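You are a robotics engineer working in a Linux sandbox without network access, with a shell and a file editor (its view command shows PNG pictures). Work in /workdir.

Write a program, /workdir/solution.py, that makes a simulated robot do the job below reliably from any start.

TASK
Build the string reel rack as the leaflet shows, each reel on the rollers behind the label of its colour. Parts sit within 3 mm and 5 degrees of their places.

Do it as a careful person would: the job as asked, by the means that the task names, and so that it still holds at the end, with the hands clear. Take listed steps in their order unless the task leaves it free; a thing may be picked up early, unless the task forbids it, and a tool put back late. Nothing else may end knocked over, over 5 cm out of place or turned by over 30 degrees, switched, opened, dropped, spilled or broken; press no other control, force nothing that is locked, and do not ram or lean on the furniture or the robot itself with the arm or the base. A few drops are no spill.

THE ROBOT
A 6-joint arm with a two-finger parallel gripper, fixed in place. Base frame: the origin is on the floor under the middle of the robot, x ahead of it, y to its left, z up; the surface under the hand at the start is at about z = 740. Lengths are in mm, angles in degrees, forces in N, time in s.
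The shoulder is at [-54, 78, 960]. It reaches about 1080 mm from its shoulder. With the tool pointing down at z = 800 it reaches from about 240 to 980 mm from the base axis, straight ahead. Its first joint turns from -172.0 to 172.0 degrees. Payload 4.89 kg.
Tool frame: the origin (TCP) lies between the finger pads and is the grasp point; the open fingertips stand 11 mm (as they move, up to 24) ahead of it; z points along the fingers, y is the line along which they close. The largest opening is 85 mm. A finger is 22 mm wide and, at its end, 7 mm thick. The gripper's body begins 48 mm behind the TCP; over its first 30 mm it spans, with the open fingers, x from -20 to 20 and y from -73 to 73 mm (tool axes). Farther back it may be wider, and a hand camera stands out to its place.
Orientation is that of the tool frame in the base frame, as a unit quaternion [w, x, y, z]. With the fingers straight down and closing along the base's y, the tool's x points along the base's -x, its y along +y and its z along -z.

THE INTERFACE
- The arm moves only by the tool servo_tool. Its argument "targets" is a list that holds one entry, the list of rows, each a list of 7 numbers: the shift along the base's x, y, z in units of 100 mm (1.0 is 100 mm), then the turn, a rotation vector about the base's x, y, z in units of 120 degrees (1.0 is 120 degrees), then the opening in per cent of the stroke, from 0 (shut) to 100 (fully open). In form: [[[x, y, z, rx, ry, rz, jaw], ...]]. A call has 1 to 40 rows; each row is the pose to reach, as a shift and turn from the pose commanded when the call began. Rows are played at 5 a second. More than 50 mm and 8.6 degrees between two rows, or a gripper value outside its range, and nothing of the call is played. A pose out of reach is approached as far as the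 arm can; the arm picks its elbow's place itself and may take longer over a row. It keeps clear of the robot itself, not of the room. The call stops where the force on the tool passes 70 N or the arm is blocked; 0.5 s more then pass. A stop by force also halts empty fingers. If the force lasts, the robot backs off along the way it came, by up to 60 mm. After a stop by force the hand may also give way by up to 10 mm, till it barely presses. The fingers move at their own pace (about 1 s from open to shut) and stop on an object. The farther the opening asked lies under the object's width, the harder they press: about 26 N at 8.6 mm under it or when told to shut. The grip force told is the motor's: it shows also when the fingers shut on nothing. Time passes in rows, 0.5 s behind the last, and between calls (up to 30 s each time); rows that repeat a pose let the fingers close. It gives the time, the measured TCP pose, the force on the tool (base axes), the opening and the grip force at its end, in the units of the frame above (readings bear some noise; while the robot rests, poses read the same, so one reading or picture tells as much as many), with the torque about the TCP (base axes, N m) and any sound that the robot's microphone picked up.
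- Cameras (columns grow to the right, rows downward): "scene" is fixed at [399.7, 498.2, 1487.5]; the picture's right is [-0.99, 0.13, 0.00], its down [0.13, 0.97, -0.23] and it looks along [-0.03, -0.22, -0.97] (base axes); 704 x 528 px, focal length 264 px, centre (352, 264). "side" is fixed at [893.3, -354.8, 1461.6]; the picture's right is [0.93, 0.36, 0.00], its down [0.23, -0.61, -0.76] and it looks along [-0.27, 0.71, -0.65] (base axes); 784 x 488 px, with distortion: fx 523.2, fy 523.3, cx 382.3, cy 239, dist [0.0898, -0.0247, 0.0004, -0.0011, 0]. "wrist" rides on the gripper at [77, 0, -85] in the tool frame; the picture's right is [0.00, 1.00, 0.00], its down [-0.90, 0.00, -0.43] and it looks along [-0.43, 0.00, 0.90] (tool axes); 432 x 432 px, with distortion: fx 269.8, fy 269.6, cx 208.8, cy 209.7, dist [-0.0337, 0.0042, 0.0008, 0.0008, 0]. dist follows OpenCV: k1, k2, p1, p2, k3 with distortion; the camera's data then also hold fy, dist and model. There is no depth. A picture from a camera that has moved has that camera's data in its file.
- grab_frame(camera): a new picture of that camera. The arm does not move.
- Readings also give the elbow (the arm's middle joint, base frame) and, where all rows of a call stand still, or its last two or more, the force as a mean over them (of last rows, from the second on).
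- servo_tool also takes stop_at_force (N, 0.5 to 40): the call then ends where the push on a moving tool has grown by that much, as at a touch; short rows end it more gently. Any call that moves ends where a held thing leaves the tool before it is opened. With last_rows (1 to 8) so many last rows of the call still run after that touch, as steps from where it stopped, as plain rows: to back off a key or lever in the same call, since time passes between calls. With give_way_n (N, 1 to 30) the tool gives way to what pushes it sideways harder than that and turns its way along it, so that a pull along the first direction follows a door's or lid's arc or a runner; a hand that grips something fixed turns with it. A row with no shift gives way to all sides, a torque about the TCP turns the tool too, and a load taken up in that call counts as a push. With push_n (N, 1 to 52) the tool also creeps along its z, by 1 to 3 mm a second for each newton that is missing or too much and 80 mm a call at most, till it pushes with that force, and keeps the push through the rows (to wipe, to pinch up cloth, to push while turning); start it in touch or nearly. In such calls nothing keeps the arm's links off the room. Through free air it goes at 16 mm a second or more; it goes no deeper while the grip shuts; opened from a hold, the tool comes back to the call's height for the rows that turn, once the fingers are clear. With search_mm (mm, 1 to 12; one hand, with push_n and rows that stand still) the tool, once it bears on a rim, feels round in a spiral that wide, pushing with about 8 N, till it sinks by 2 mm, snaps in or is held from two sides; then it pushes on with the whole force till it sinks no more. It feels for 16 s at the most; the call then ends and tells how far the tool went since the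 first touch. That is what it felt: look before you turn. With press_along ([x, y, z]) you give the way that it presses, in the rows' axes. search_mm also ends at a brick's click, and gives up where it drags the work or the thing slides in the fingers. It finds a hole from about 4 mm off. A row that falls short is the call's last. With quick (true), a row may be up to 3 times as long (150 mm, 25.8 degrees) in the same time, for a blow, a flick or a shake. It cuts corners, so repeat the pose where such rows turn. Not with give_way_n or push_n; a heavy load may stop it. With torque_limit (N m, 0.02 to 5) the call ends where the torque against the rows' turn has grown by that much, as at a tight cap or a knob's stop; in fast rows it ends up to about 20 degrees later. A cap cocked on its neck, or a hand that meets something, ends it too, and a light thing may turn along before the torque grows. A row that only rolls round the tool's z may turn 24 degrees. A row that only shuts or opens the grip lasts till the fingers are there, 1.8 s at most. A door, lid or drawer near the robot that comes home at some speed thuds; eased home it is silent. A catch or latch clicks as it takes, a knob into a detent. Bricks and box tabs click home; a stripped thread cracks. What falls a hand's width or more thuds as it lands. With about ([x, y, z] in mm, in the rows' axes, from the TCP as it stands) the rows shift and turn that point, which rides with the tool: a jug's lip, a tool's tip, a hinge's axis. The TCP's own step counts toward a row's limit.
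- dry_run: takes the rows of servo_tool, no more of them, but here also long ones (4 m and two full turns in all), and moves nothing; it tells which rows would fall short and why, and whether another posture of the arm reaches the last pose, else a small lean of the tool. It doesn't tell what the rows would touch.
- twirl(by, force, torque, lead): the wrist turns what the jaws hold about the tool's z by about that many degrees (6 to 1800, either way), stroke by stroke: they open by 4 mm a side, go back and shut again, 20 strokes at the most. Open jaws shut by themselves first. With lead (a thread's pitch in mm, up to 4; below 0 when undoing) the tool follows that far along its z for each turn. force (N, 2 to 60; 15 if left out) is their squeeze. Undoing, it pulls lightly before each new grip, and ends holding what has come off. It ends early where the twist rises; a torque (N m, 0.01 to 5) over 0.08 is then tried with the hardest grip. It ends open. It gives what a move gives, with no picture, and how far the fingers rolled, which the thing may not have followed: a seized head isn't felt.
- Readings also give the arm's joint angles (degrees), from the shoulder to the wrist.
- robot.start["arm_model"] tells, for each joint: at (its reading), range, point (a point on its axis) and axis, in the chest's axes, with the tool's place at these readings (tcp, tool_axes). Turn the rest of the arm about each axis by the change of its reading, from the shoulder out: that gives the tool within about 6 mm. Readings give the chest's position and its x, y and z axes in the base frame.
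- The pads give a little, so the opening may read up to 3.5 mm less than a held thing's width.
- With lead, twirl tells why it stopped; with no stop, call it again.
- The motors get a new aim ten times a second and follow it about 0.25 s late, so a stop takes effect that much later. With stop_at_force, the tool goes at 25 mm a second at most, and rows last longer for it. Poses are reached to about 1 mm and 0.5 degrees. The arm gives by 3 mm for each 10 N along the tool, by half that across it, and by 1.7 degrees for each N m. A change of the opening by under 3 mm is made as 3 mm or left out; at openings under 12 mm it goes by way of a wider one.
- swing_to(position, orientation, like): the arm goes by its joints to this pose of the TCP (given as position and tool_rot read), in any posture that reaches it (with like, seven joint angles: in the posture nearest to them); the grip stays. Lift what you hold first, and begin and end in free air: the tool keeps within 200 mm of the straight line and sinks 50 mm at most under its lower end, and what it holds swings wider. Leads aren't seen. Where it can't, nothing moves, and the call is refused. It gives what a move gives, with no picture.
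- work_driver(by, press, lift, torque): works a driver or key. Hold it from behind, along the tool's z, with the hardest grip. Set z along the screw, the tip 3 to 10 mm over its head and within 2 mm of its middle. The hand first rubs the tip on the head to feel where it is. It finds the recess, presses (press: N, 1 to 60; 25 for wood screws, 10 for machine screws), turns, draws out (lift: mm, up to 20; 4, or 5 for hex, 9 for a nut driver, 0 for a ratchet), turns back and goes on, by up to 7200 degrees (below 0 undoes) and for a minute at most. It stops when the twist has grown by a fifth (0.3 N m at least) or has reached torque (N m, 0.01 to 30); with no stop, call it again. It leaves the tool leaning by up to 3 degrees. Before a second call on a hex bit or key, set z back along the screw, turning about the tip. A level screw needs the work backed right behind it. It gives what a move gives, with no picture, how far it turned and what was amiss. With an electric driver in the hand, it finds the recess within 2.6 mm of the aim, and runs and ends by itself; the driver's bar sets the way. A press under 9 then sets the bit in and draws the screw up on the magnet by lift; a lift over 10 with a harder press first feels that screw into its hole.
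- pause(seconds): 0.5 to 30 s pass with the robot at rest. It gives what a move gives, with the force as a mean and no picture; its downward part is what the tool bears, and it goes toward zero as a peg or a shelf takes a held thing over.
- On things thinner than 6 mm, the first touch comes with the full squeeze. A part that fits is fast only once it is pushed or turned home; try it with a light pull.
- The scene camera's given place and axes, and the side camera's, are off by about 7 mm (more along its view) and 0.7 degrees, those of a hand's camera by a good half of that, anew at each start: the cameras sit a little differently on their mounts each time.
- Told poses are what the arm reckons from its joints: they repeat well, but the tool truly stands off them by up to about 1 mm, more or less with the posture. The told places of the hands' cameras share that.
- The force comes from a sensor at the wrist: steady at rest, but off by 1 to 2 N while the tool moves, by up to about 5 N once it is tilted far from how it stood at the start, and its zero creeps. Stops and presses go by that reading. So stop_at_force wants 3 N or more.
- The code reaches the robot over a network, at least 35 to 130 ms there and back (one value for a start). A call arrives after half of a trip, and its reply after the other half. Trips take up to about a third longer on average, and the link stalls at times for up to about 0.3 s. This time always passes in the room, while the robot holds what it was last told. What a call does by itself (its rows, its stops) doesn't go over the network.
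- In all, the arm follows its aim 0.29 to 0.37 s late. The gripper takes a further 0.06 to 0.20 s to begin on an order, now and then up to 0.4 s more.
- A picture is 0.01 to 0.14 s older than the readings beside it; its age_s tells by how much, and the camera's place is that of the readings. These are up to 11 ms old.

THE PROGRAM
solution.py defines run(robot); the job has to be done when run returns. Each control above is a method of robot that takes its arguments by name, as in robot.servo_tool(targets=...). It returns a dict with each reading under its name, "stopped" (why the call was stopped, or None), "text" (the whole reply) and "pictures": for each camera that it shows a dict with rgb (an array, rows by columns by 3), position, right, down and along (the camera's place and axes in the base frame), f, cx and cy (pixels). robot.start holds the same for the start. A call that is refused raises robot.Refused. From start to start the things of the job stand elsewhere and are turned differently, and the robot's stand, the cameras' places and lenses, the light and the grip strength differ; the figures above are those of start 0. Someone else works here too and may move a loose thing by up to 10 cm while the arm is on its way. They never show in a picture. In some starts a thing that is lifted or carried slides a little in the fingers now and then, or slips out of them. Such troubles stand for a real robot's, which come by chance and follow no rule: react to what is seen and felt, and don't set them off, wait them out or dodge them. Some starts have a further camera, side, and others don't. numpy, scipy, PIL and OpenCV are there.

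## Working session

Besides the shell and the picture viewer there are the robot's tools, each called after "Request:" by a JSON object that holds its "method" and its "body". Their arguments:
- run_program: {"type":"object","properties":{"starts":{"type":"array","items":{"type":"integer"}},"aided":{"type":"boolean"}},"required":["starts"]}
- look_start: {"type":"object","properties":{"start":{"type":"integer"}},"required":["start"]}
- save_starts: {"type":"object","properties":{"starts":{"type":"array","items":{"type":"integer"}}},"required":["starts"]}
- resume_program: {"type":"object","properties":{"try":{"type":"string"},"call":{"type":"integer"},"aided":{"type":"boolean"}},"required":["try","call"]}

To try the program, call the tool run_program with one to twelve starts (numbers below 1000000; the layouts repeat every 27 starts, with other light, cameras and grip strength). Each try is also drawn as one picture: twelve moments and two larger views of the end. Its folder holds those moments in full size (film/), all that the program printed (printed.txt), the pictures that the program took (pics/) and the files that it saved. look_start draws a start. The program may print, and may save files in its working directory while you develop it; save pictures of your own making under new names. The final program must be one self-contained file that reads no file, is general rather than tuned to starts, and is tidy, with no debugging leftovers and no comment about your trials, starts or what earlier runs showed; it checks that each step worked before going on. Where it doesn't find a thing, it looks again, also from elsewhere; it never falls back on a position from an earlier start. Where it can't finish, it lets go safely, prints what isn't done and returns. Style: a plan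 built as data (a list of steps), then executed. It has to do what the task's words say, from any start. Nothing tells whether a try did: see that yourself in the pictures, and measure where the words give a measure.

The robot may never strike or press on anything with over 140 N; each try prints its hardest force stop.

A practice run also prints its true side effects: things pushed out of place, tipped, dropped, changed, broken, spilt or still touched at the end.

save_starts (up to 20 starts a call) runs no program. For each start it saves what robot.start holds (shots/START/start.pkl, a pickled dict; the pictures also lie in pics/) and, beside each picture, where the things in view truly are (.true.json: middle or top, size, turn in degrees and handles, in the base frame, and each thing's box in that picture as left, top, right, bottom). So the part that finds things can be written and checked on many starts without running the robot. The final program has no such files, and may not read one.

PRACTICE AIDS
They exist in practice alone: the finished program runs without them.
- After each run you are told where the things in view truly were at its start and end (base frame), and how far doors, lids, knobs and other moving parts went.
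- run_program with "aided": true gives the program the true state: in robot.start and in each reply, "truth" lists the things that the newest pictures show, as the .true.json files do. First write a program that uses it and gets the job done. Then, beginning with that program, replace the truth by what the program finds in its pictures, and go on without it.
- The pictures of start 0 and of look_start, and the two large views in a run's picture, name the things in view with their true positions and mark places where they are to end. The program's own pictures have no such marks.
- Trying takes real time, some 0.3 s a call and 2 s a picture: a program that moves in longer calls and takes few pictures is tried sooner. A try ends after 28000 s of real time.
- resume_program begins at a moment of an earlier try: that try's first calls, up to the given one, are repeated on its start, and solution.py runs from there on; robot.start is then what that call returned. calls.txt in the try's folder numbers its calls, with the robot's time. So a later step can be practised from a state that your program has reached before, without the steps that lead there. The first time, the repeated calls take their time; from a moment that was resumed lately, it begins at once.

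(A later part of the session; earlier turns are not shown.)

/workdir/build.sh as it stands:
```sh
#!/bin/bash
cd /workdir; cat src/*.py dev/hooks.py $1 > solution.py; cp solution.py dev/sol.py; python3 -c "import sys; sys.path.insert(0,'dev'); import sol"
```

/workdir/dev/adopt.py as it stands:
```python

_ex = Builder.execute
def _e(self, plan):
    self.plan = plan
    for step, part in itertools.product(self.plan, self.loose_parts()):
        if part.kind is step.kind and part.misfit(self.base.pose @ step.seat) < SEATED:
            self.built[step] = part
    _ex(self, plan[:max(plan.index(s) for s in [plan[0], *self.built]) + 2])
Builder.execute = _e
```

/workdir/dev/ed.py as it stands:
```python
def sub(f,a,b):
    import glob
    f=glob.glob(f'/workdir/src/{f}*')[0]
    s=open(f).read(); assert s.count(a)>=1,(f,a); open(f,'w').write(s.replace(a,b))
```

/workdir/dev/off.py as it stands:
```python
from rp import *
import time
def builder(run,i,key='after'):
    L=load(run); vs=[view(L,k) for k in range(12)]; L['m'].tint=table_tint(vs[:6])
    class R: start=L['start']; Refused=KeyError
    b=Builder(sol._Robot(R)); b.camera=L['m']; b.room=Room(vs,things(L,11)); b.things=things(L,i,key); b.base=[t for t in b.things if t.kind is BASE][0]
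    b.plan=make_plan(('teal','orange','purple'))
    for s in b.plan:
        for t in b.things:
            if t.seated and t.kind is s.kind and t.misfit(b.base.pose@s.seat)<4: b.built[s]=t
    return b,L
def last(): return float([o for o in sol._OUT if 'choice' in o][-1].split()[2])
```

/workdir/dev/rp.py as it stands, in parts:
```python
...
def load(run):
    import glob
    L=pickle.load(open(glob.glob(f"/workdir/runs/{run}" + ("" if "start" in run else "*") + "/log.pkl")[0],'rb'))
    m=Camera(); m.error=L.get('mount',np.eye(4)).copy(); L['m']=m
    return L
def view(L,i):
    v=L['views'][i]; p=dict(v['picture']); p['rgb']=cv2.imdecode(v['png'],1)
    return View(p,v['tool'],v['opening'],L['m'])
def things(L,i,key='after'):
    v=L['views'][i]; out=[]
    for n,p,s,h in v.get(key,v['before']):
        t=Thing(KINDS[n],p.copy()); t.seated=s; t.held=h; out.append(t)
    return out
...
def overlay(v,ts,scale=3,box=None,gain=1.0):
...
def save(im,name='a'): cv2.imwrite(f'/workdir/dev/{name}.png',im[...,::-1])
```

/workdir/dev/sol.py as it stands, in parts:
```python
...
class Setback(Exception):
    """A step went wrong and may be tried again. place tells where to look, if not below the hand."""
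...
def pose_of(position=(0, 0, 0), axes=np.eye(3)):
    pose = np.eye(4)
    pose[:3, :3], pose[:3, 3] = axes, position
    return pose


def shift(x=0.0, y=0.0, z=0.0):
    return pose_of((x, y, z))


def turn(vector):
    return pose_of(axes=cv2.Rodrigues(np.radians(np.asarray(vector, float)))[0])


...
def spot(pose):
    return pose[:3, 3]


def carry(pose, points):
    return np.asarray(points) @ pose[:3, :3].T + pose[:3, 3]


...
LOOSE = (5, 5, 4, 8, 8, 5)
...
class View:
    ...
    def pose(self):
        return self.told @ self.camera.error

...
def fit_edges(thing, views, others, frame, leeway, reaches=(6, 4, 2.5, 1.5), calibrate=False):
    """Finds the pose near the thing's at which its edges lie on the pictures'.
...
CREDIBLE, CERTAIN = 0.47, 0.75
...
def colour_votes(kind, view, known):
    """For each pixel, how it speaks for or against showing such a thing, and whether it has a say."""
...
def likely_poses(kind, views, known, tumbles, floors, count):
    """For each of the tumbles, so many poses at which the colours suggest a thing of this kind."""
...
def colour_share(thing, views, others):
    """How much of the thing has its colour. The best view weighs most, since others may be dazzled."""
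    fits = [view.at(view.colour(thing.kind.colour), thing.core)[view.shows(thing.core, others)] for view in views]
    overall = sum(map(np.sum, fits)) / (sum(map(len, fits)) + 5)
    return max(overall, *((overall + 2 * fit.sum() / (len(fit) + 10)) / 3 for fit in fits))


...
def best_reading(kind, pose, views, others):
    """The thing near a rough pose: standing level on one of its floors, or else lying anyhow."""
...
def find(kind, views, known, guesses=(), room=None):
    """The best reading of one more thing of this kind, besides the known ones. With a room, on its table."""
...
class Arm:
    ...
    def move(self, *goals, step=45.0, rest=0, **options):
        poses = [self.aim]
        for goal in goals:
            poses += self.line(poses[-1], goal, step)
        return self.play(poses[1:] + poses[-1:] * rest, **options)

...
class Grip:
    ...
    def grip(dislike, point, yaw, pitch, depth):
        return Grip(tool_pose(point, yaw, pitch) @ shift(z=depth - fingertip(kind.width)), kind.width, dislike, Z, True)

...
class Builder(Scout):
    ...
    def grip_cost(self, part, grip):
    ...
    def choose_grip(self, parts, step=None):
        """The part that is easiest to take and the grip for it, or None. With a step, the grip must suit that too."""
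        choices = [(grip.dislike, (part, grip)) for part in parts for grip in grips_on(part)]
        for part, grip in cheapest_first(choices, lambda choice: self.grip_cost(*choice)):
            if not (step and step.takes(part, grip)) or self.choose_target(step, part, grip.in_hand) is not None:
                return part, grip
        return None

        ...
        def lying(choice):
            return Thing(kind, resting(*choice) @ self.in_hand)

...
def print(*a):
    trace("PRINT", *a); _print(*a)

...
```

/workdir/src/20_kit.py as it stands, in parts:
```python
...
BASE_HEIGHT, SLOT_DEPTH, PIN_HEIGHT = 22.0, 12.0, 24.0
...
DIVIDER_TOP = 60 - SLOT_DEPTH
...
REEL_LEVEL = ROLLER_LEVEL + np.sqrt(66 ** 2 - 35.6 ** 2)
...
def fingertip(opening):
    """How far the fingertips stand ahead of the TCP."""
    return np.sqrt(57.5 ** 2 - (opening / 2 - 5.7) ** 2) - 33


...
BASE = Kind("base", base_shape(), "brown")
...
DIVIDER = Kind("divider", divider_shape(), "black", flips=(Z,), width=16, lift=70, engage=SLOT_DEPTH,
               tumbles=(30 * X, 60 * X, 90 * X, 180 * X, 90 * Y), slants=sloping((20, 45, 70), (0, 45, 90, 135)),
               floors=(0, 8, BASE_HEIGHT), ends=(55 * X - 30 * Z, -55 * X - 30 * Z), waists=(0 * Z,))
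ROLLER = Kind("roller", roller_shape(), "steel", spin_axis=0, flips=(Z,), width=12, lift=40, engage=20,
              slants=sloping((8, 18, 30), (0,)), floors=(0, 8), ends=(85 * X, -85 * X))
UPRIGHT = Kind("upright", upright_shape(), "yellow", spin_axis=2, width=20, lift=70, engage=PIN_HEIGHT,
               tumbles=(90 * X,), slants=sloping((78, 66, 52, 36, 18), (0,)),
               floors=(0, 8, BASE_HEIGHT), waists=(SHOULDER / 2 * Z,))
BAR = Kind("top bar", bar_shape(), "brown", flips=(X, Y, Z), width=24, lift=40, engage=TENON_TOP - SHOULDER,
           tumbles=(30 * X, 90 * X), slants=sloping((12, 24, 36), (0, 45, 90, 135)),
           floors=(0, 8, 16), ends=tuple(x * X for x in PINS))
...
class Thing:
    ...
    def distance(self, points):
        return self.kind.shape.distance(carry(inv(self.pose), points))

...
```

View /workdir/dev/a.png

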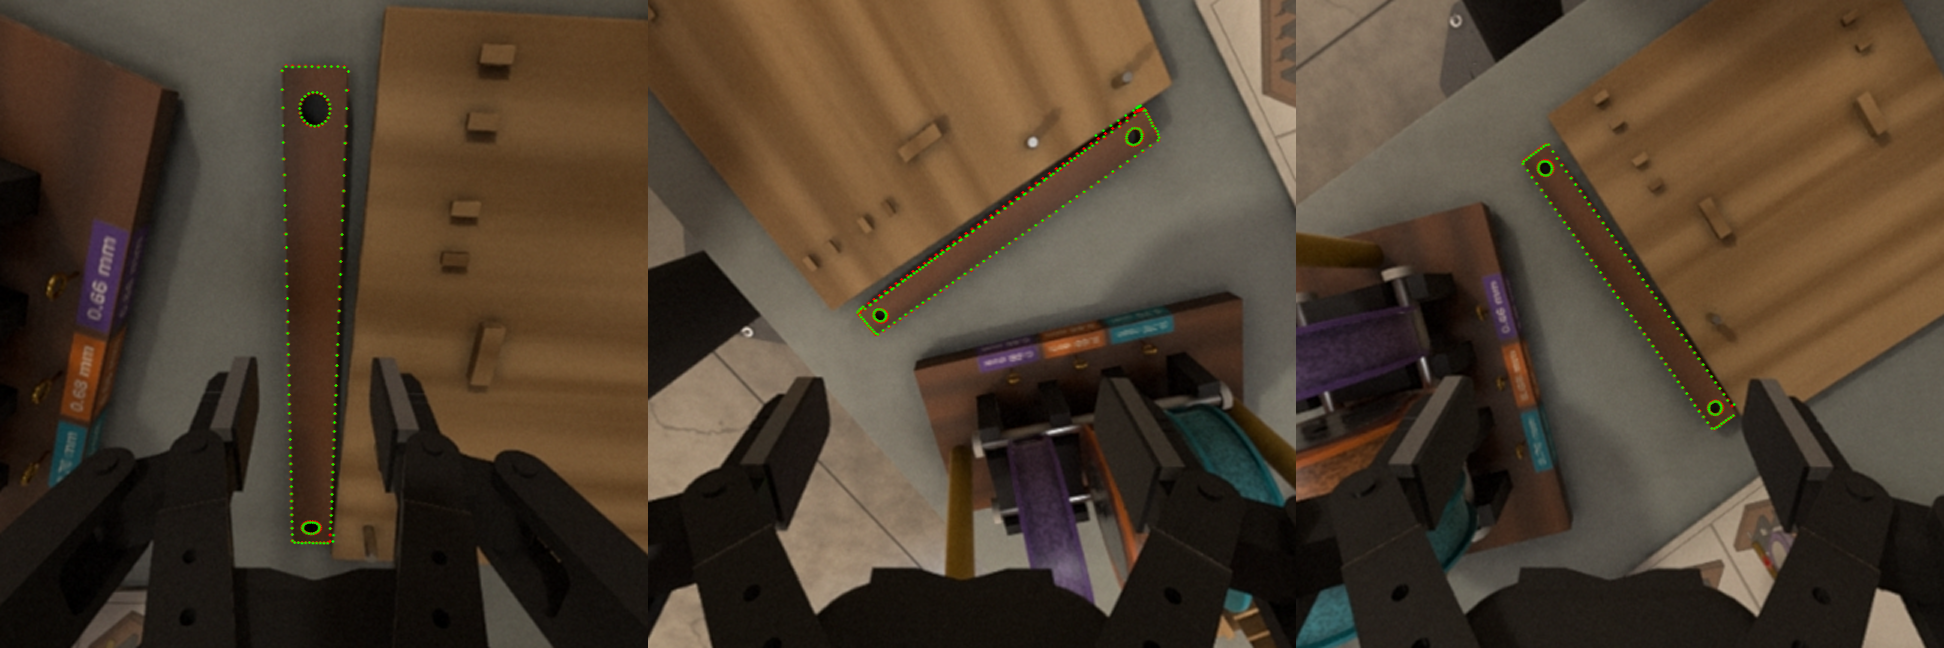

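```bash
cd /workdir/runs; f=023_start31/trace.txt; n=$(grep -n "met something" $f | head -1 | cut -d: -f1); sed -n "$((n-14)),$((n+150))p" $f | grep -E "grip |PRINT|found|true|fit part|draw|aside" | cut -c1-150 | head -34; echo; f=023_start32/trace.txt; n=$(grep -n "upright onto pin 1: staged" $f | head -1 | cut -d: -f1); sed -n "$((n-2)),\$p" $f | grep -E "grip |PRINT|found|missing|true (yel|woo)|fit part|draw|aside" | cut -c1-130 | awk '{k=$2 $3 $4} k!=p {print} {p=k}' | head -70
```

```text
[296]    true black divider [605.0, 239.0, 780.0] -57.0 0 in tool [-1.  -0.4 25.6] w 16.0
[299] grip divider [573.87 407.4  753.31] [ -1.27 -18.49   2.26] lean 28.86 74 [-1.  0.  0.]
[301] fit part 0.77 138 [-0.26  0.06  0.28] [ 0.    0.08 -0.02]
[303] PRINT divider into slot 4: the fingers met something beside the divider
[310] grip divider [574.26 407.21 753.2 ] [ 18.   -15.85   2.6 ] lean 0.43 67 [-0. -1.  0.]
[312] fit part 0.92 159 [-0.35  0.    0.02] [ 0.    0.09 -0.02]
[314] PRINT divider into slot 4: the fingers met something beside the divider
[321] grip divider [574.29 407.26 752.97] [ -1.27 -18.49   2.27] lean 28.75 74 [-1.  0.  0.]
[323] fit part 0.78 138 [0.14 0.11 0.58] [ 0.    0.02 -0.  ]
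[325] PRINT divider into slot 4: the fingers met something beside the divider
[332] grip divider [574.49 407.16 753.18] [ 18.   -16.11  -0.  ] lean 11.26 67 [-0. -1.  0.]
[334] fit part 0.8 149 [-0.3   0.02  0.09] [ 0.    0.01 -0.  ]
[336] PRINT divider into slot 4: the fingers met something beside the divider
[343] grip divider [574.39 407.14 753.36] [ -3.5  -17.06   2.07] lean 36.68 74 [-1.  0.  0.]
[345] fit part 0.76 128 [-0.48  0.12  0.55] [-0.   -0.06  0.01]
[348]    true black divider [586.0, 403.0, 754.0] 133.0 77 in tool [ 11.6 -11.7  29.8] w 34.5
[348]    true steel roller [307.0, 347.0, 758.0] -135.0 90 in tool [ 195.   146.4 -119.6] w 34.5
[348]    true steel roller [346.0, 386.0, 758.0] -135.0 90 in tool [151.3 146.3 -86.1] w 34.5
[348]    true rack parts board [398.0, 437.0, 754.0] -45.0 0 in tool [ 95.9 145.5 -38.6] w 34.5
[349]    true black divider [588.0, 397.0, 753.0] 135.0 83 in tool [ 29.3 -16.2  51. ] w 0.0
[349] PRINT divider into slot 4: the part slipped out of the fingers
[358] found divider 0.72 [588.27 396.87 752.42] [  31.02  -98.72 -111.08]
[358] grip upright [661.14 450.19 831.5 ] [ -0.    -0.   150.34] lean 0.0 34 None
[360] fit part 0.89 140 [ 0.21 -0.3   0.  ] [-0. -0. -0.]
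[364]    true yellow upright [660.0, 450.0, 902.0] -17.0 0 in tool [ 0.5  0.3 58.3] w 20.0
[366] set aside [630. 510. 740.] 60
[367]    true yellow upright [630.0, 510.0, 878.0] 12.0 0 in tool [ 0.3 -0.  57.7] w 20.0
[369]    true yellow upright [630.0, 510.0, 868.0] 12.0 0 in tool [ 0.4  0.  58.5] w 20.0
[370]    true yellow upright [630.0, 510.0, 833.0] 12.0 0 in tool [ 0.6  0.2 58. ] w 20.0
[378] draw out [588.2 396.8 752.6] [-45.   0.   0.] [ 0.  0. -1.]
[381]    true black divider [560.0, 397.0, 756.0] 141.0 90 in tool [-13.6  -8.2  31.7] w 0.0
[382]    true black divider [560.0, 396.0, 754.0] 135.0 77 in tool [-14.8 -10.5 100.6] w 0.0
[388] found divider 0.8 [559.65 395.8  753.89] [  35.33  -87.35 -110.73]
[388] grip divider [559.65 395.8  753.89] [-1.27 18.4   2.68] lean 29.22 74 [-1.  0.  0.]

[272]    true yellow upright [614.0, 383.0, 1054.0] -6.0 5 in tool [ 1.3 -0.6 57. ] w 19.5
[273] PRINT upright onto pin 1: staged drop 9/16
[282] found base 0.84 [653.37 375.13 763.02] [  0.    -0.   121.54]
[282] missing upright 0.04
[288] missing upright 0.18
[294] missing upright 0.23
[300] missing upright 0.32
[318] missing upright 0.35
[324] missing upright 0.32
[360] found upright 0.32 [684.85 425.72 846.1 ] [  19.91    9.81 -127.25]
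[360] draw out [684.85 425.72 846.1 ] [45.  0.  0.] [ 0.  0. -1.]
[369] found base 0.84 [653.14 375.19 763.02] [  0.    -0.   121.49]
[369] missing upright 0.34
[375] missing upright 0.3
[381] missing upright 0.33
[393] missing upright 0.34
[411] missing upright 0.35
[435] found upright 0.35 [712.17 429.33 807.85] [-60.99  23.12 127.6 ]
[435] grip upright [712.17 429.33 807.85] [-16.15   0.05  47.48] lean 56.81 27 [-1.  0.  0.]
[437] fit part 0.28 111 [-0.11 -0.41 -0.14] [-0.59  0.    0.48]
[437] PRINT upright onto pin 1: the upright is not where it was
[444] found base 0.81 [653.23 374.89 763.02] [  0.    -0.   121.55]
[444] missing upright 0.39
[450] missing upright 0.46
[456] found upright 0.46 [573.46 360.01 831.5 ] [  0.    -0.   -66.66]
[456] grip upright [573.46 360.01 831.5 ] [ -0.    -0.   150.34] lean 0.0 27 None
[458] fit part 0.18 92 [-13.95   1.01   0.  ] [-0.    0.   -0.12]
[458] PRINT upright onto pin 1: the upright is not where it was
[465] found base 0.83 [653.38 375.26 763.02] [  0.    -0.   121.55]
[465] missing upright 0.36
[471] missing upright 0.33
[477] missing upright 0.35
[501] found upright 0.43 [700.52 416.78 804.34] [-55.79  26.21 120.89]
[501] draw out [700.52 416.78 804.34] [ 0. 45.  0.] [-0.3  -0.17 -0.94]
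[510] found base 0.78 [653.05 375.1  763.02] [  0.   -0.  121.5]
[510] missing upright 0.26
[522] missing upright 0.29
[528] missing upright 0.31
[534] missing upright 0.32
[552] missing upright 0.39
[558] found upright 0.39 [707.18 422.21 803.77] [-58.8   21.53 124.95]
[558] draw out [707.18 422.21 803.77] [ 38.97 -22.5    0.  ] [-0.34  0.   -0.94]
[567] found base 0.76 [653.27 375.17 763.02] [  0.    -0.   121.55]
[567] missing upright 0.41
[573] missing upright 0.32
[603] missing upright 0.38
[609] missing upright 0.35
[627] found upright 0.35 [687.17 430.48 850.51] [  20.16    9.67 -127.55]
[627] draw out [687.17 430.48 850.51] [ 0. 45.  0.] [ 0.  0. -1.]
[636] found base 0.82 [653.16 375.36 763.02] [  0.    -0.   121.56]
[636] missing upright 0.39
[642] missing upright 0.31
[648] missing upright 0.34
[654] missing upright 0.29
[660] missing upright 0.3
[678] missing upright 0.31
[684] missing upright 0.33
[714] found upright 0.33 [692.7  434.48 850.71] [  22.08    9.16 -130.88]
[714] grip upright [692.7  434.48 850.71] [  1.09  -1.58 150.17] lean 28.47 34 [0. 0. 1.]
[716] fit part 0.2 128 [0.17 3.75 0.03] [ 0.2  -0.01 -0.59]
[716] PRINT upright onto pin 1: the upright is not where it was
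[723] found base 0.81 [653.25 375.22 763.02] [  0.    -0.   121.51]
[723] missing upright 0.26
[729] missing upright 0.3
[735] missing upright 0.31
[759] missing upright 0.34
[789] found upright 0.34 [700.04 427.87 808.46] [-61.71  23.99 125.73]
[789] draw out [700.04 427.87 808.46] [ 0. 45.  0.] [-0.17 -0.3  -0.94]
[791]    true yellow upright [655.0, 409.0, 841.0] -62.0 128 in tool [46.  30.9 10.6] w 0.0
[798] found base 0.8 [653.05 375.12 763.02] [  0.    -0.   121.52]
```

```bash
cd /workdir/runs; f=023_start32/trace.txt; grep -E "true yel" $f | cut -c1-120 | sed -n 1,14p; grep -E "^\[(27[0-9]|28[0-9]|29[0-9]|300)\] view" $f | tr '\n' ' '; n=$(grep -n "^\[798\]" $f | head -1 | cut -d: -f1);  sed -n "$n,\$p" $f | grep -E "grip |PRINT|found up|found top|missing|fit part|draw|aside" | cut -c1-130 | head -30
cd ../dev; cat > t.py <<'E'
from off import *
L=load('023_start32')
ks=[k for k,v in enumerate(L['views']) if 274<v['call']<=300]
print(ks)
ims=[overlay(view(L,k),[],1.1) for k in ks]
save(np.vstack([np.hstack(ims[i:i+4]) for i in (0,4,8)]))
E
python3 t.py
```

```text
[269]    true yellow upright [508.0, 534.0, 911.0] -44.0 0 in tool [ 1.  -0.  57.4] w 19.5
[271]    true yellow upright [619.0, 387.0, 1054.0] -6.0 0 in tool [ 0.7 -0.8 56.9] w 19.5
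[272]    true yellow upright [614.0, 383.0, 1054.0] -6.0 5 in tool [ 1.3 -0.6 57. ] w 19.5
[273]    true yellow upright [645.0, 403.0, 820.0] -58.0 90 in tool [-119.6   -2.2  287.3] w 30.0
[791]    true yellow upright [655.0, 409.0, 841.0] -62.0 128 in tool [46.  30.9 10.6] w 0.0
[792]    true yellow upright [647.0, 404.0, 820.0] -54.0 90 in tool [23.5 35.  98.7] w 0.0
[887]    true yellow upright [645.0, 406.0, 820.0] -54.0 90 in tool [59.1 -0.4 14.9] w 19.2
[888]    true yellow upright [644.0, 406.0, 890.0] -54.0 90 in tool [60.   0.  15.2] w 19.2
[891]    true yellow upright [694.0, 113.0, 786.0] -126.0 66 in tool [ 59.8   0.4 -15.2] w 19.2
[893]    true yellow upright [692.0, 114.0, 781.0] -126.0 70 in tool [ 58.3  -0.2 -20.9] w 19.2
[894]    true yellow upright [689.0, 116.0, 762.0] -129.0 82 in tool [ 53.5  -0.3 -33.4] w 19.2
[895]    true yellow upright [690.0, 115.0, 750.0] -129.0 90 in tool [ 59.4   0.2 -22.9] w 33.9
[908]    true yellow upright [558.0, 584.0, 911.0] -44.0 0 in tool [-0.5 -0.6 57.2] w 19.5
[910]    true yellow upright [705.0, 270.0, 1028.0] 26.0 0 in tool [ 0.4 -0.5 56.9] w 19.5
[270] view 82 [278] view 83 [280] view 84 [282] view 85 [284] view 86 [286] view 87 [288] view 88 [290] view 89 [292] view 90 [294] view 91 [296] view 92 [298] view 93 [300] view 94 [798] missing upright 0.08
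[804] missing upright 0.09
[810] missing upright 0.16
[816] missing upright 0.23
[822] missing upright 0.27
[828] missing upright 0.33
[834] missing upright 0.31
[840] missing upright 0.31
[846] missing upright 0.31
[852] missing upright 0.31
[858] missing upright 0.31
[864] missing upright 0.31
[870] missing upright 0.31
[876] missing upright 0.31
[882] found upright 0.31 [673.88 425.82 826.3 ] [  44.77   14.38 -139.02]
[882] grip upright [673.88 425.82 826.3 ] [-12.69  -0.06  69.31] lean 18.24 34 [-1.  0.  0.]
[884] fit part 0.36 116 [-1.9  -1.91 -1.38] [-0.47 -0.    0.65]
[890] set aside [720.  90. 740.] 320
[902] found upright 0.72 [688.65 116.76 750.27] [83.07 39.58 39.89]
[902] grip upright [557.34 584.97 839.5 ] [  0.     0.   150.34] lean 0.0 34 None
[904] fit part 0.92 140 [ 0.08  0.65 -0.  ] [-0. -0. -0.]
[925] grip upright [688.65 116.76 750.27] [  0.    17.21 122.21] lean 44.56 34 [0. 0. 1.]
[927] fit part 0.91 108 [-0.16 -0.01  0.52] [-0.    0.09  0.  ]
[933] set aside [870. 330. 740.] 60
[945] grip upright [870.06 329.84 831.51] [  0.    -0.   150.34] lean 0.0 34 None
[947] fit part 0.89 140 [-0.14 -0.18 -0.  ] [ 0.  0. -0.]
[974] grip purple reel [614.51 418.3  856.5 ] [-16.76   0.3   51.8 ] lean 30.95 44 None
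[976] fit part 0.89 98 [-0.55 -0.27  0.01] [0.  0.  0.1]
[998] grip top bar [382.38 566.5  763.  ] [-32.     0.    16.15] lean 0.0 38 None
[1000] fit part 0.88 154 [0.06 0.1  0.03] [-0.   -0.   -0.15]
[83, 84, 85, 86, 87, 88, 89, 90, 91, 92, 93, 94]
```

View /workdir/dev/a.png

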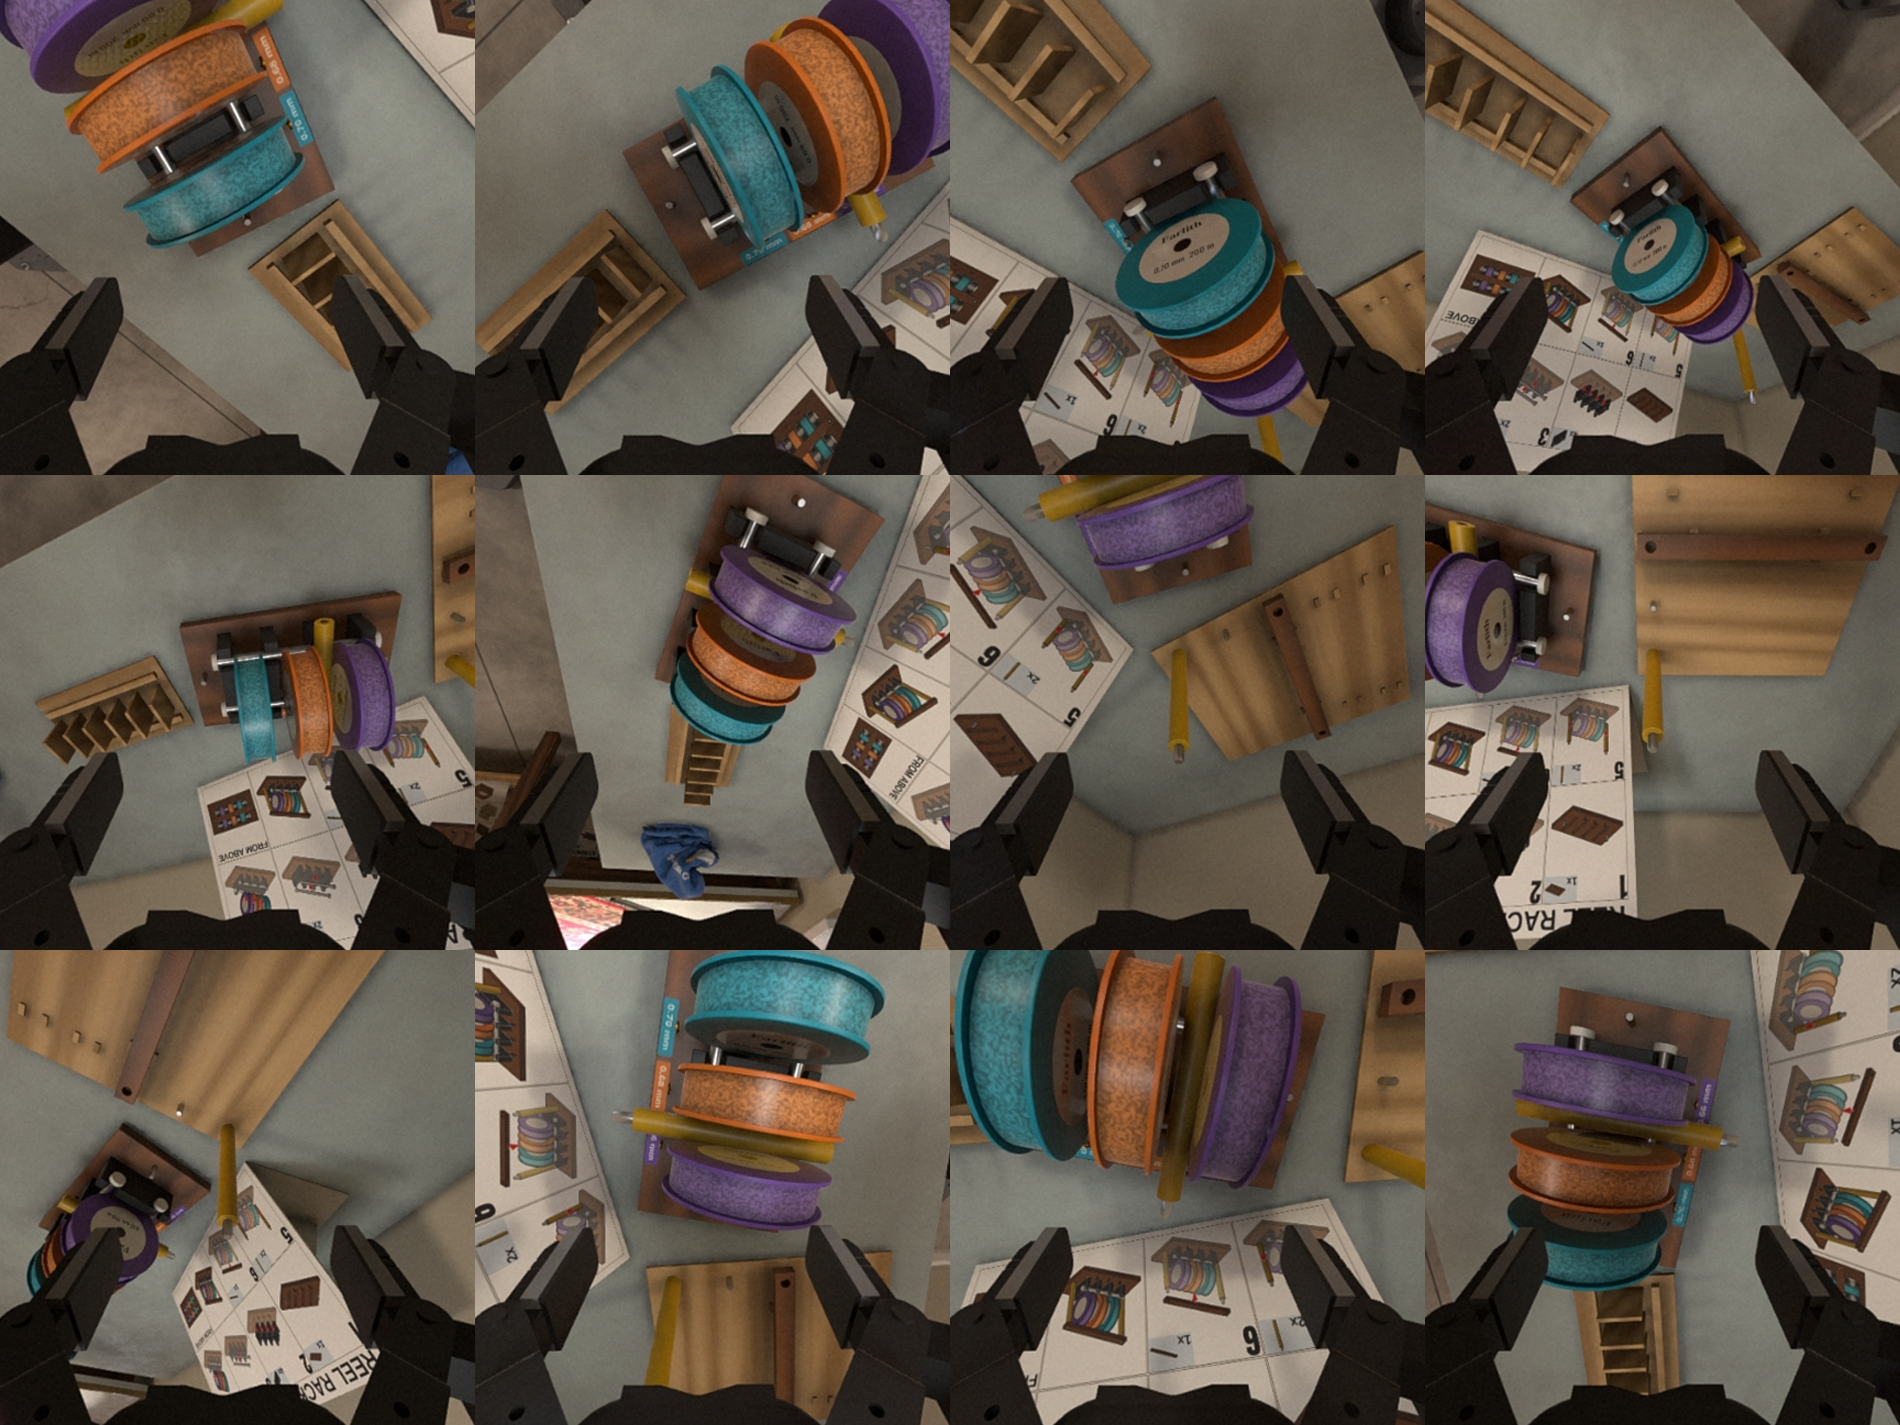

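```bash
cd /workdir/dev; export OMP_NUM_THREADS=1 OPENBLAS_NUM_THREADS=1; cat > e.py <<'E'
from ed import sub
sub('40','''        searches += [(CERTAIN, kind.tumbles, (0, 8, BASE_HEIGHT), 3),
                     (CERTAIN if kind.tumbles else CREDIBLE, [0 * X], range(0, 80, 6), 4),
                     (0.6, kind.slants, (0, 8, BASE_HEIGHT), 3)]
''','''        searches += [(CERTAIN, kind.tumbles, (0, 8, BASE_HEIGHT), 3),
                     (CERTAIN if kind.tumbles else CREDIBLE, [0 * X], range(0, 80, 6), 4),
                     (0.6, kind.tumbles, (BASE_HEIGHT + DIVIDER_TOP,), 3),
                     (0.6, kind.slants, (0, 8, BASE_HEIGHT), 3),
                     (CREDIBLE, [0 * X, *kind.tumbles], (BASE_HEIGHT + REEL_LEVEL + 58,), 3)]
''')
sub('80','''        if arm.pose[2, 3] - tool[2, 3] > 3.5:
            raise Setback(f"the fingers met something beside the {kind.name}")
''','''        if arm.pose[2, 3] - tool[2, 3] > 3.5:       # a shallow hold will do to carry it to a free place
            arm.move(shift(z=max(fingertip(grip.width) - fingertip(grip.opening), 2)) @ arm.aim, rest=1)
            if part.distance(carry(arm.pose, [(fingertip(grip.width) - 3) * Z])) > 0:
                raise Setback(f"the fingers met something beside the {kind.name}")
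            grip.direct = False
''')
E
python3 e.py; cd ..; ./build.sh; cd dev; cat > t.py <<'E'
from off import *
b,L=builder('023_start32',85)
known=b.things
print([t.kind.name for t in known])
for vi in (range(83,86),range(83,89),range(86,92),range(89,95)):
      vs=[view(L,k) for k in vi]; t0=time.time()
      r=find(UPRIGHT,vs,known,room=b.room); print(len(vs),round(r.merit,2),r.thing and r.thing.centre,r.thing and r.thing.pose[:3,2],round(time.time()-t0))
b.things.append(r.thing)
c=b.choose_grip([r.thing]); print(c and (spot(c[1].tool),c[1].opening,c[1].then_up,last()))
E
python3 t.py
```

```text
['base', 'leaflet', 'upright', 'teal reel', 'purple reel', 'orange reel', 'top bar', 'divider', 'divider', 'divider', 'roller', 'roller', 'divider']
3 0.0 None None 2
6 0.0 None None 5
6 0.23 [660.21 411.58 857.11] [-0.19 -0.24  0.95] 11
6 0.32 [672.08 418.19 861.6 ] [-0.47 -0.34  0.81] 16
(array([-12.69,  -0.04,  34.31]), 34, array([-1.,  0.,  0.]), 58.33)
```

```bash
cd /workdir/dev; export OMP_NUM_THREADS=1 OPENBLAS_NUM_THREADS=1; cat > t.py <<'E'
from off import *
b,L=builder('023_start32',85)
known=b.things
vs=[view(L,k) for k in range(89,95)]
for p in likely_poses(UPRIGHT,vs,known,UPRIGHT.tumbles,(70,),3):
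    r=best_reading(UPRIGHT,p,vs,known); print(Thing(UPRIGHT,p).centre,p[:3,2],r.merit,r.thing and r.thing.centre)
p=shift(645,403,820)@turn(32*Z)@turn(90*Y)@shift(z=-93)
t=Thing(UPRIGHT,p); print(t.centre,[round(o.distance(t.core).min(),1) for o in known])
r=best_reading(UPRIGHT,p,vs,known); print(r.merit,r.thing and r.thing.centre)
f=fit_edges(t,vs,known,pose_of(t.centre),LOOSE); print(f.support,f.samples,Thing(UPRIGHT,f.pose).centre,colour_share(t,vs,known))
ims=[overlay(v,known+[t],1.4) for v in vs[3:]]
ms=[cv2.resize(np.dstack([v.colour('yellow')*255,colour_votes(UPRIGHT,v,known)[...,1]*100,v.colour('yellow')*0]).astype(np.uint8),ims[0].shape[:2]) for v in vs[3:]]
save(np.vstack([np.hstack(ims),np.hstack(ms)]))
E
python3 t.py
```

```text
[643.73 402.21 820.  ] [np.float64(33.9), np.float64(89.3), np.float64(183.2), np.float64(58.1), np.float64(2.9), np.float64(4.1), np.float64(150.7), np.float64(92.6), np.float64(39.2), np.float64(1.8), np.float64(7.8), np.float64(5.9), np.float64(37.7)]
0.6820180340908294 [642.76 402.68 819.96]
0.8950617283950617 324 [642.75 402.68 819.98] 0.8211713
```

View /workdir/dev/a.png

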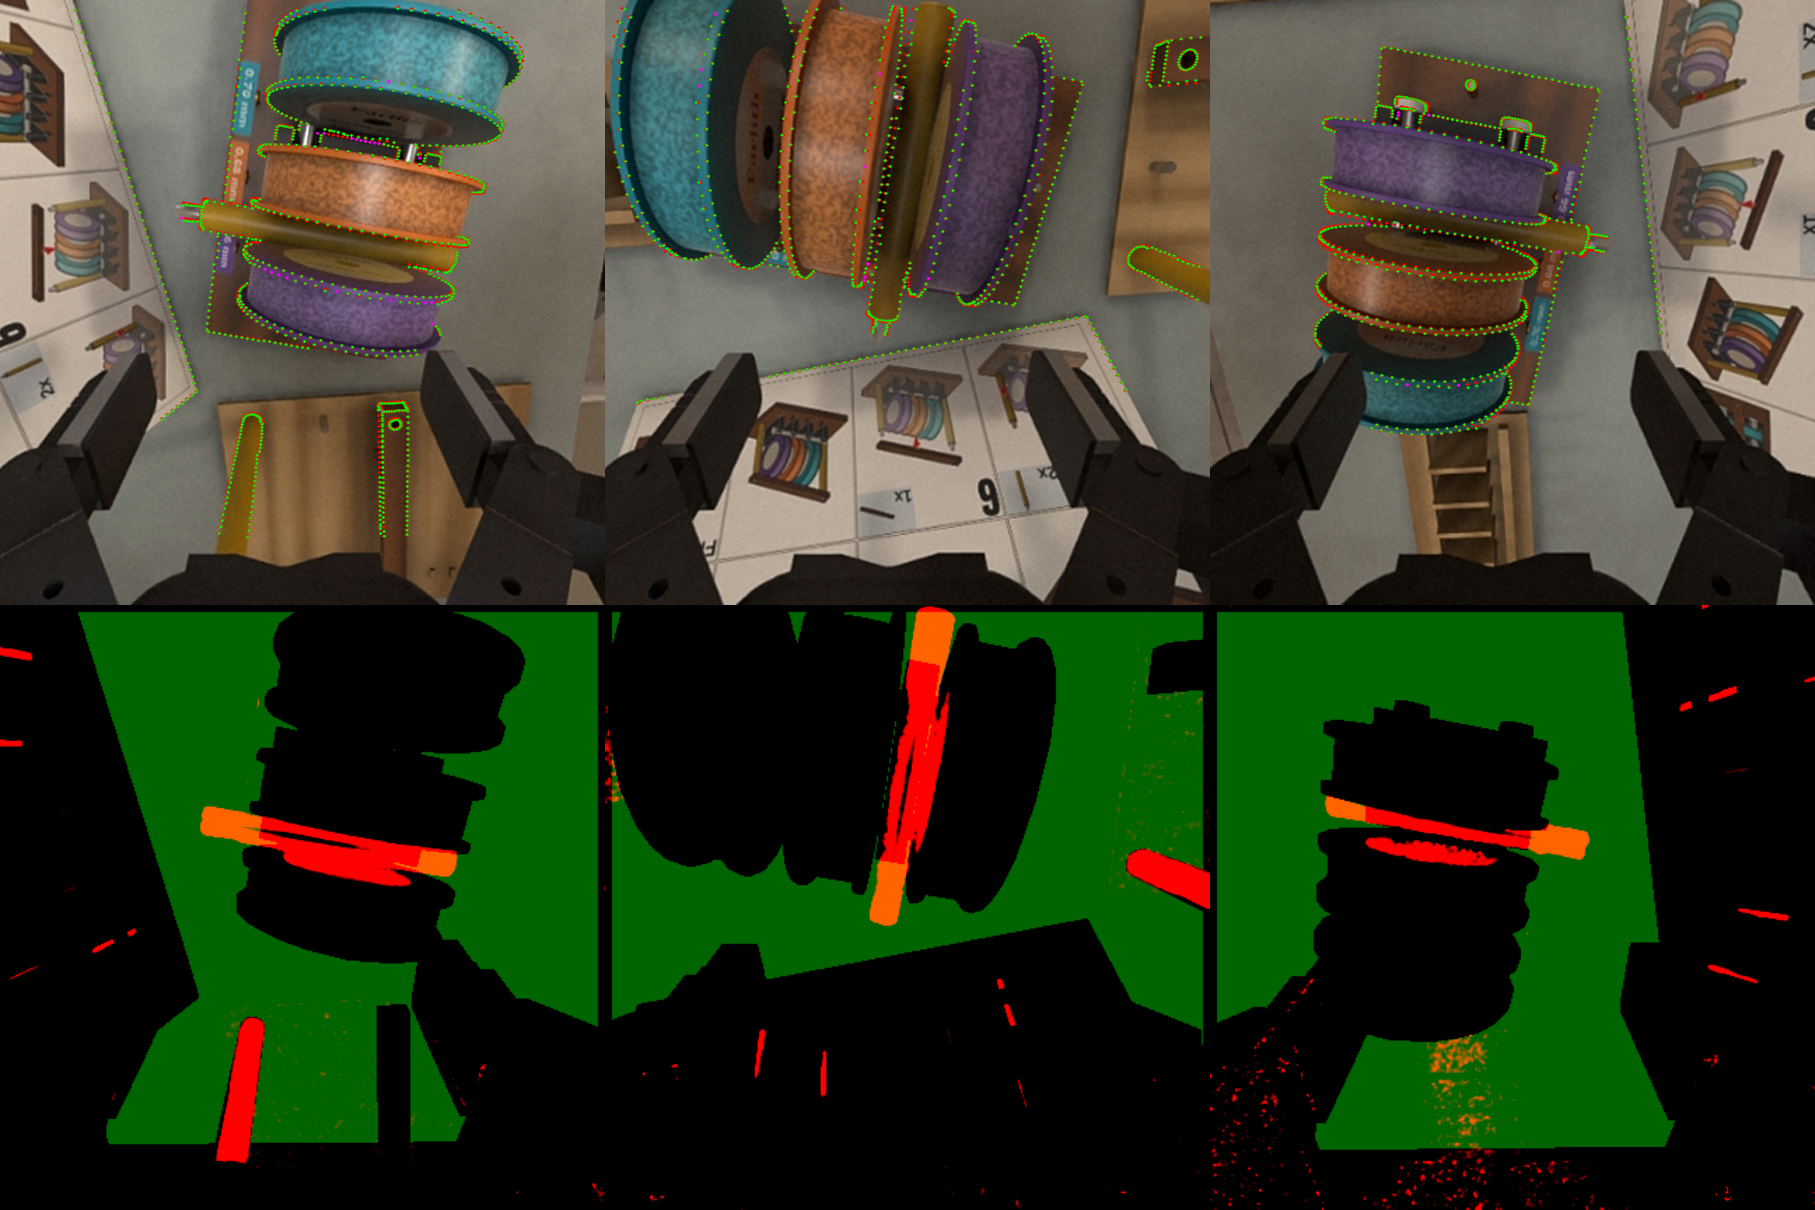

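```bash
cd /workdir/dev; export OMP_NUM_THREADS=1 OPENBLAS_NUM_THREADS=1; cat > e.py <<'E'
from ed import sub
sub('40','''        if thing.kind is not BASE or kind.colour in ("brown", "orange"):
''','''        if thing.kind not in MISTAKEN_FOR or kind.colour in MISTAKEN_FOR[thing.kind]:
''')
sub('40','''AREA = np''','''MISTAKEN_FOR = {BASE: ("brown", "orange"), DIVIDER: ("black", "steel"), ROLLER: ("black", "steel")}    # these hide little
AREA = np''')
E
python3 e.py; cd ..; ./build.sh; cd dev; cat > t.py <<'E'
from off import *
b,L=builder('023_start32',85)
known=b.things
for vi in (range(83,86),range(83,89),range(86,92),range(89,95)):
      vs=[view(L,k) for k in vi]; t0=time.time()
      r=find(UPRIGHT,vs,known,room=b.room); print(len(vs),round(r.merit,2),r.thing and r.thing.centre,r.thing and r.thing.pose[:3,2],round(time.time()-t0))
b.things.append(r.thing)
c=b.choose_grip([r.thing]); print(c and (spot(c[1].tool),c[1].opening,c[1].then_up,last()))
for run,i in (('022_start28',123),('022_start35',131)):
    b,L=builder(run,i)
    known=[t for t in b.things if t.kind is not BAR]
    vs=[view(L,k) for k in (i-2,i-1,i)]; t0=time.time()
    r=find(BAR,vs,known,room=b.room); print(run,len(vs),round(r.merit,2),r.thing and r.thing.centre,round(time.time()-t0))
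E
python3 t.py
```

```text
3 0.0 None None 2
6 0.0 None None 4
6 0.23 [669.75 423.36 853.74] [-0.51 -0.27  0.82] 10
6 0.67 [642.78 402.68 819.95] [ 0.85  0.53 -0.  ] 20
(array([  0.  , -16.15, 157.52]), 34, array([-0., -1.,  0.]), 58.8)
022_start28 3 0.63 [550.51 538.94 805.31] 9
022_start35 3 0.69 [502.56 325.18 796.8 ] 31
```

```bash
cd /workdir/dev; cat > e.py <<'E'
from ed import sub
sub('80','''min(60, *(self.grip_cost(lying(choice), grip) for grip in next_grips))''','''min([60] + [self.grip_cost(lying(choice), grip) for grip in next_grips])''')
E
python3 e.py; cd ..; ./build.sh dev/adopt.py; sed -n '411,416p' runs/023_start29/calls.txt | cut -c1-150; sed -n '274,278p' runs/023_start32/calls.txt | cut -c1-150
```

```text
411 883.3 s servo_tool
412 885.0 s servo_tool
413 886.9 s servo_tool
414 891.9 s servo_tool
415 891.9 s grab_frame
416 895.7 s servo_tool
274 612.4 s servo_tool
275 614.1 s servo_tool
276 616.1 s servo_tool
277 623.3 s servo_tool
278 623.4 s grab_frame
```

Request:
{"method": "resume_program", "body": {"try": "023_start29", "call": 414, "aided": true}}

```text
start 29: the program ran to its end; ended at 1089 s after 75 calls; force stops 2, the hardest at 76 N; side effects: rack post1 was dropped, not set down; rack handle was dropped, not set down; rack web3 was dropped, not set down; picture: runs/024_start29/film.png
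truly, at the start (base frame, mm): reel rack base middle [579.0, 150.0, 763.0], turned -154.0 degrees; black divider middle [428.0, 469.0, 778.0], turned -70.0 degrees; black divider middle [351.0, 517.0, 778.0], turned 94.0 degrees; black divider middle [258.0, 592.0, 770.0], turned -41.0 degrees; black divider middle [474.0, 583.0, 770.0], turned -118.0 degrees; steel roller middle [269.0, 311.0, 758.0], turned -135.0 degrees; yellow upright middle [474.0, 357.0, 841.0], turned -45.0 degrees; steel roller middle [308.0, 350.0, 758.0], turned -135.0 degrees; yellow upright middle [524.0, 407.0, 841.0], turned -45.0 degrees; wooden top bar middle [349.0, 391.0, 763.0], turned -45.0 degrees; teal string reel middle [796.0, -10.0, 808.0], turned -135.0 degrees; orange string reel middle [846.0, -59.0, 808.0], turned -135.0 degrees; purple string reel middle [750.0, 42.0, 808.0], turned -135.0 degrees; rack parts board middle [359.0, 402.0, 754.0], turned -45.0 degrees
truly, at the end (base frame, mm): reel rack base middle [580.0, 150.0, 763.0], turned -155.0 degrees; black divider middle [658.0, 175.0, 780.0], turned -155.0 degrees; black divider middle [610.0, 152.0, 780.0], turned 25.0 degrees; black divider middle [560.0, 128.0, 780.0], turned -155.0 degrees; black divider middle [511.0, 105.0, 780.0], turned -155.0 degrees; steel roller middle [570.0, 172.0, 801.0], turned -65.0 degrees; yellow upright middle [689.0, 190.0, 855.0], turned 142.0 degrees; steel roller middle [600.0, 108.0, 801.0], turned -65.0 degrees; yellow upright middle [476.0, 88.0, 856.0], turned 57.0 degrees; wooden top bar middle [467.0, 291.0, 747.0], turned 47.0 degrees; teal string reel middle [613.0, 153.0, 851.0], turned 120.0 degrees; orange string reel middle [568.0, 130.0, 853.0], turned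 -93.0 degrees; purple string reel middle [516.0, 107.0, 857.0], turned 107.0 degrees
survey: stopped in row 8: the force on the tool passed its limit at 72 N (the readings are from after the stop)
survey: stopped in row 18: the force on the tool passed its limit at 76 N (the readings are from after the stop)
survey: the base is not seen clearly
Giving up, as the setbacks do not end. Not done: the whole rack.
real 281 cpu 75
```

```bash
cd /workdir/runs; grep -v -E "view|true" 024_start29/trace.txt | cut -c1-170 | head -50
```

```text
[12] calibrated 0.37 [-0.56 -3.17 -5.78] [ 0.06 -0.24 -0.59]
[12] missing base 0.37
[15] TEXT ['stops so far: 1, the hardest at 72 N', 'stopped in row 8: the force on the tool passed its limit at 72 N (the readings are from after the stop); the commanded
[15] PRINT survey: stopped in row 8: the force on the tool passed its limit at 72 N (the readings are from after the stop)
[16] TEXT ['stops so far: 1, the hardest at 72 N']
[18] TEXT ['stops so far: 1, the hardest at 72 N']
[20] TEXT ['stops so far: 1, the hardest at 72 N']
[22] TEXT ['stops so far: 1, the hardest at 72 N']
[24] TEXT ['stops so far: 1, the hardest at 72 N']
[26] TEXT ['stops so far: 1, the hardest at 72 N']
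[27] calibrated 0.0 [0. 0. 0.] [0. 0. 0.]
[27] missing base 0.0
[28] TEXT ['stops so far: 1, the hardest at 72 N']
[30] TEXT ['stops so far: 1, the hardest at 72 N']
[32] TEXT ['stops so far: 1, the hardest at 72 N']
[33] calibrated 0.53 [ 1.57  1.79 -9.49] [-0.26  0.09  0.15]
[33] found base 0.53 [575.97 152.91 763.  ] [   0.      0.   -155.16]
[33] tall leaflet 0.58 [ 636.46 -270.61  874.15]
[33] tall upright 0.55 [690.84 192.21 833.  ]
[33] tall upright 0.44 [461.01  62.95 826.5 ]
[33] tall teal reel 0.3 [571.96 156.09 808.  ]
[33] tall purple reel 0.33 [494.39 100.84 808.  ]
[33] tall orange reel 0.0 None
[34] TEXT ['stops so far: 1, the hardest at 72 N']
[36] TEXT ['stops so far: 1, the hardest at 72 N']
[38] TEXT ['stops so far: 1, the hardest at 72 N']
[40] TEXT ['stops so far: 1, the hardest at 72 N']
[42] TEXT ['stops so far: 1, the hardest at 72 N']
[44] TEXT ['stops so far: 2, the hardest at 76 N', 'stopped in row 18: the force on the tool passed its limit at 76 N (the readings are from after the stop); the commande
[44] PRINT survey: stopped in row 18: the force on the tool passed its limit at 76 N (the readings are from after the stop)
[45] TEXT ['stops so far: 2, the hardest at 76 N']
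[47] TEXT ['stops so far: 2, the hardest at 76 N']
[49] TEXT ['stops so far: 2, the hardest at 76 N']
[51] TEXT ['stops so far: 2, the hardest at 76 N']
[53] TEXT ['stops so far: 2, the hardest at 76 N']
[55] TEXT ['stops so far: 2, the hardest at 76 N']
[56] calibrated 0.0 [0. 0. 0.] [0. 0. 0.]
[56] missing base 0.0
[57] TEXT ['stops so far: 2, the hardest at 76 N']
[59] TEXT ['stops so far: 2, the hardest at 76 N']
[61] TEXT ['stops so far: 2, the hardest at 76 N']
[62] calibrated 0.48 [ 1.96  2.26 -5.68] [-0.06 -0.19 -0.21]
[62] found base 0.48 [577.87 152.72 763.  ] [   0.     -0.   -154.93]
[62] tall leaflet 0.71 [767.86 387.96 874.15]
[62] tall upright 0.65 [691.06 191.49 853.5 ]
[62] tall upright 0.4 [465.81  69.68 861.56]
[62] tall teal reel 0.28 [574.09 162.47 808.  ]
[62] tall purple reel 0.34 [484.34 106.   808.  ]
[62] tall orange reel 0.0 None
[63] TEXT ['stops so far: 2, the hardest at 76 N']
```

```bash
cd /workdir/runs; for d in 01[5-9]_* 022_* 023_*; do [ -f $d/trace.txt ] && grep -E "tall " $d/trace.txt | head -6 | sed -E 's/ reel//' | awk -v d=$d '{k=($3=="upright"||$3=="leaflet")?$3:"reel"; if(!(k in m)||$4<m[k]) m[k]=$4} END {print d,m["leaflet"],m["upright"],m["reel"]}'; done > /tmp/t.txt; wc -l < /tmp/t.txt; for c in 2 3 4; do sort -n -k$c /tmp/t.txt | head -6 | tr '\n' ';'; echo; done; grep -h "missing base" 01[5-9]_*/trace.txt 02[23]_*/trace.txt | head; for d in 01[89]_* 022_* 023_*; do grep -m1 "found base" $d/trace.txt | awk '{print $4}'; done | sort -n | head -8 | tr '\n' ' '
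```

```text
78
018_start1 0.32 0.73 0.32;022_start30 0.34 0.83 0.55;015_start1017 0.48 0.76 0.53;022_start47 0.54 0.57 0.52;023_start41 0.64 0.84 0.6;015_start1020 0.65 0.78 0.56;
022_start47 0.54 0.57 0.52;017_start20 0.85 0.64 0.53;018_start20 0.85 0.64 0.57;022_start37 0.65 0.68 0.49;018_start23 0.91 0.69 0.53;017_start23 0.91 0.7 0.53;
018_start1 0.32 0.73 0.32;019_start46 0.85 0.81 0.46;015_start1025 0.82 0.78 0.48;018_start19 0.88 0.77 0.48;019_start29 0.88 0.83 0.48;019_start32 0.83 0.86 0.48;
[12] missing base 0.12
0.29 0.32 0.35 0.37 0.46 0.51 0.54 0.55 
```

```bash
cd /workdir/runs; for d in 018_start1 022_start30; do grep -E "tall (leaflet|orange|teal|purple)" $d/trace.txt | cut -c1-80; done; for d in 01[5-9]_* 022_* 023_*; do grep -E "tall leaflet" $d/trace.txt | sed -n 2p | awk '{print $4}'; done | sort -n | head -5 | tr '\n' ' '; for d in 022_* 023_*; do grep -m1 "found base" $d/trace.txt | awk '{print $4}'; done | sort -n | head -4 | tr '\n' ' '
```

```text
[12] tall leaflet 0.32 [718.56 514.43 874.15]
[12] tall teal reel 0.7 [796.59 202.55 808.  ]
[12] tall purple reel 0.64 [749.99 254.57 808.  ]
[12] tall orange reel 0.32 [823.67 145.3  849.25]
[24] tall leaflet 0.3 [718.75 513.97 874.15]
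[24] tall teal reel 0.66 [796.56 202.23 808.  ]
[24] tall purple reel 0.64 [749.88 254.36 808.  ]
[24] tall orange reel 0.33 [830.39 145.92 824.8 ]
[12] tall leaflet 0.34 [852.91 626.69 874.15]
[12] tall teal reel 0.6 [831.18  97.4  804.36]
[12] tall purple reel 0.55 [783.4  149.59 808.  ]
[12] tall orange reel 0.62 [879.56  48.03 808.  ]
[24] tall leaflet 0.89 [823.12 440.51 874.15]
[24] tall teal reel 0.58 [832.02  97.05 803.53]
[24] tall purple reel 0.63 [784.25 149.56 808.  ]
[24] tall orange reel 0.67 [881.15  47.65 805.05]
0.3 0.52 0.69 0.7 0.7 0.54 0.86 0.87 0.89 
```

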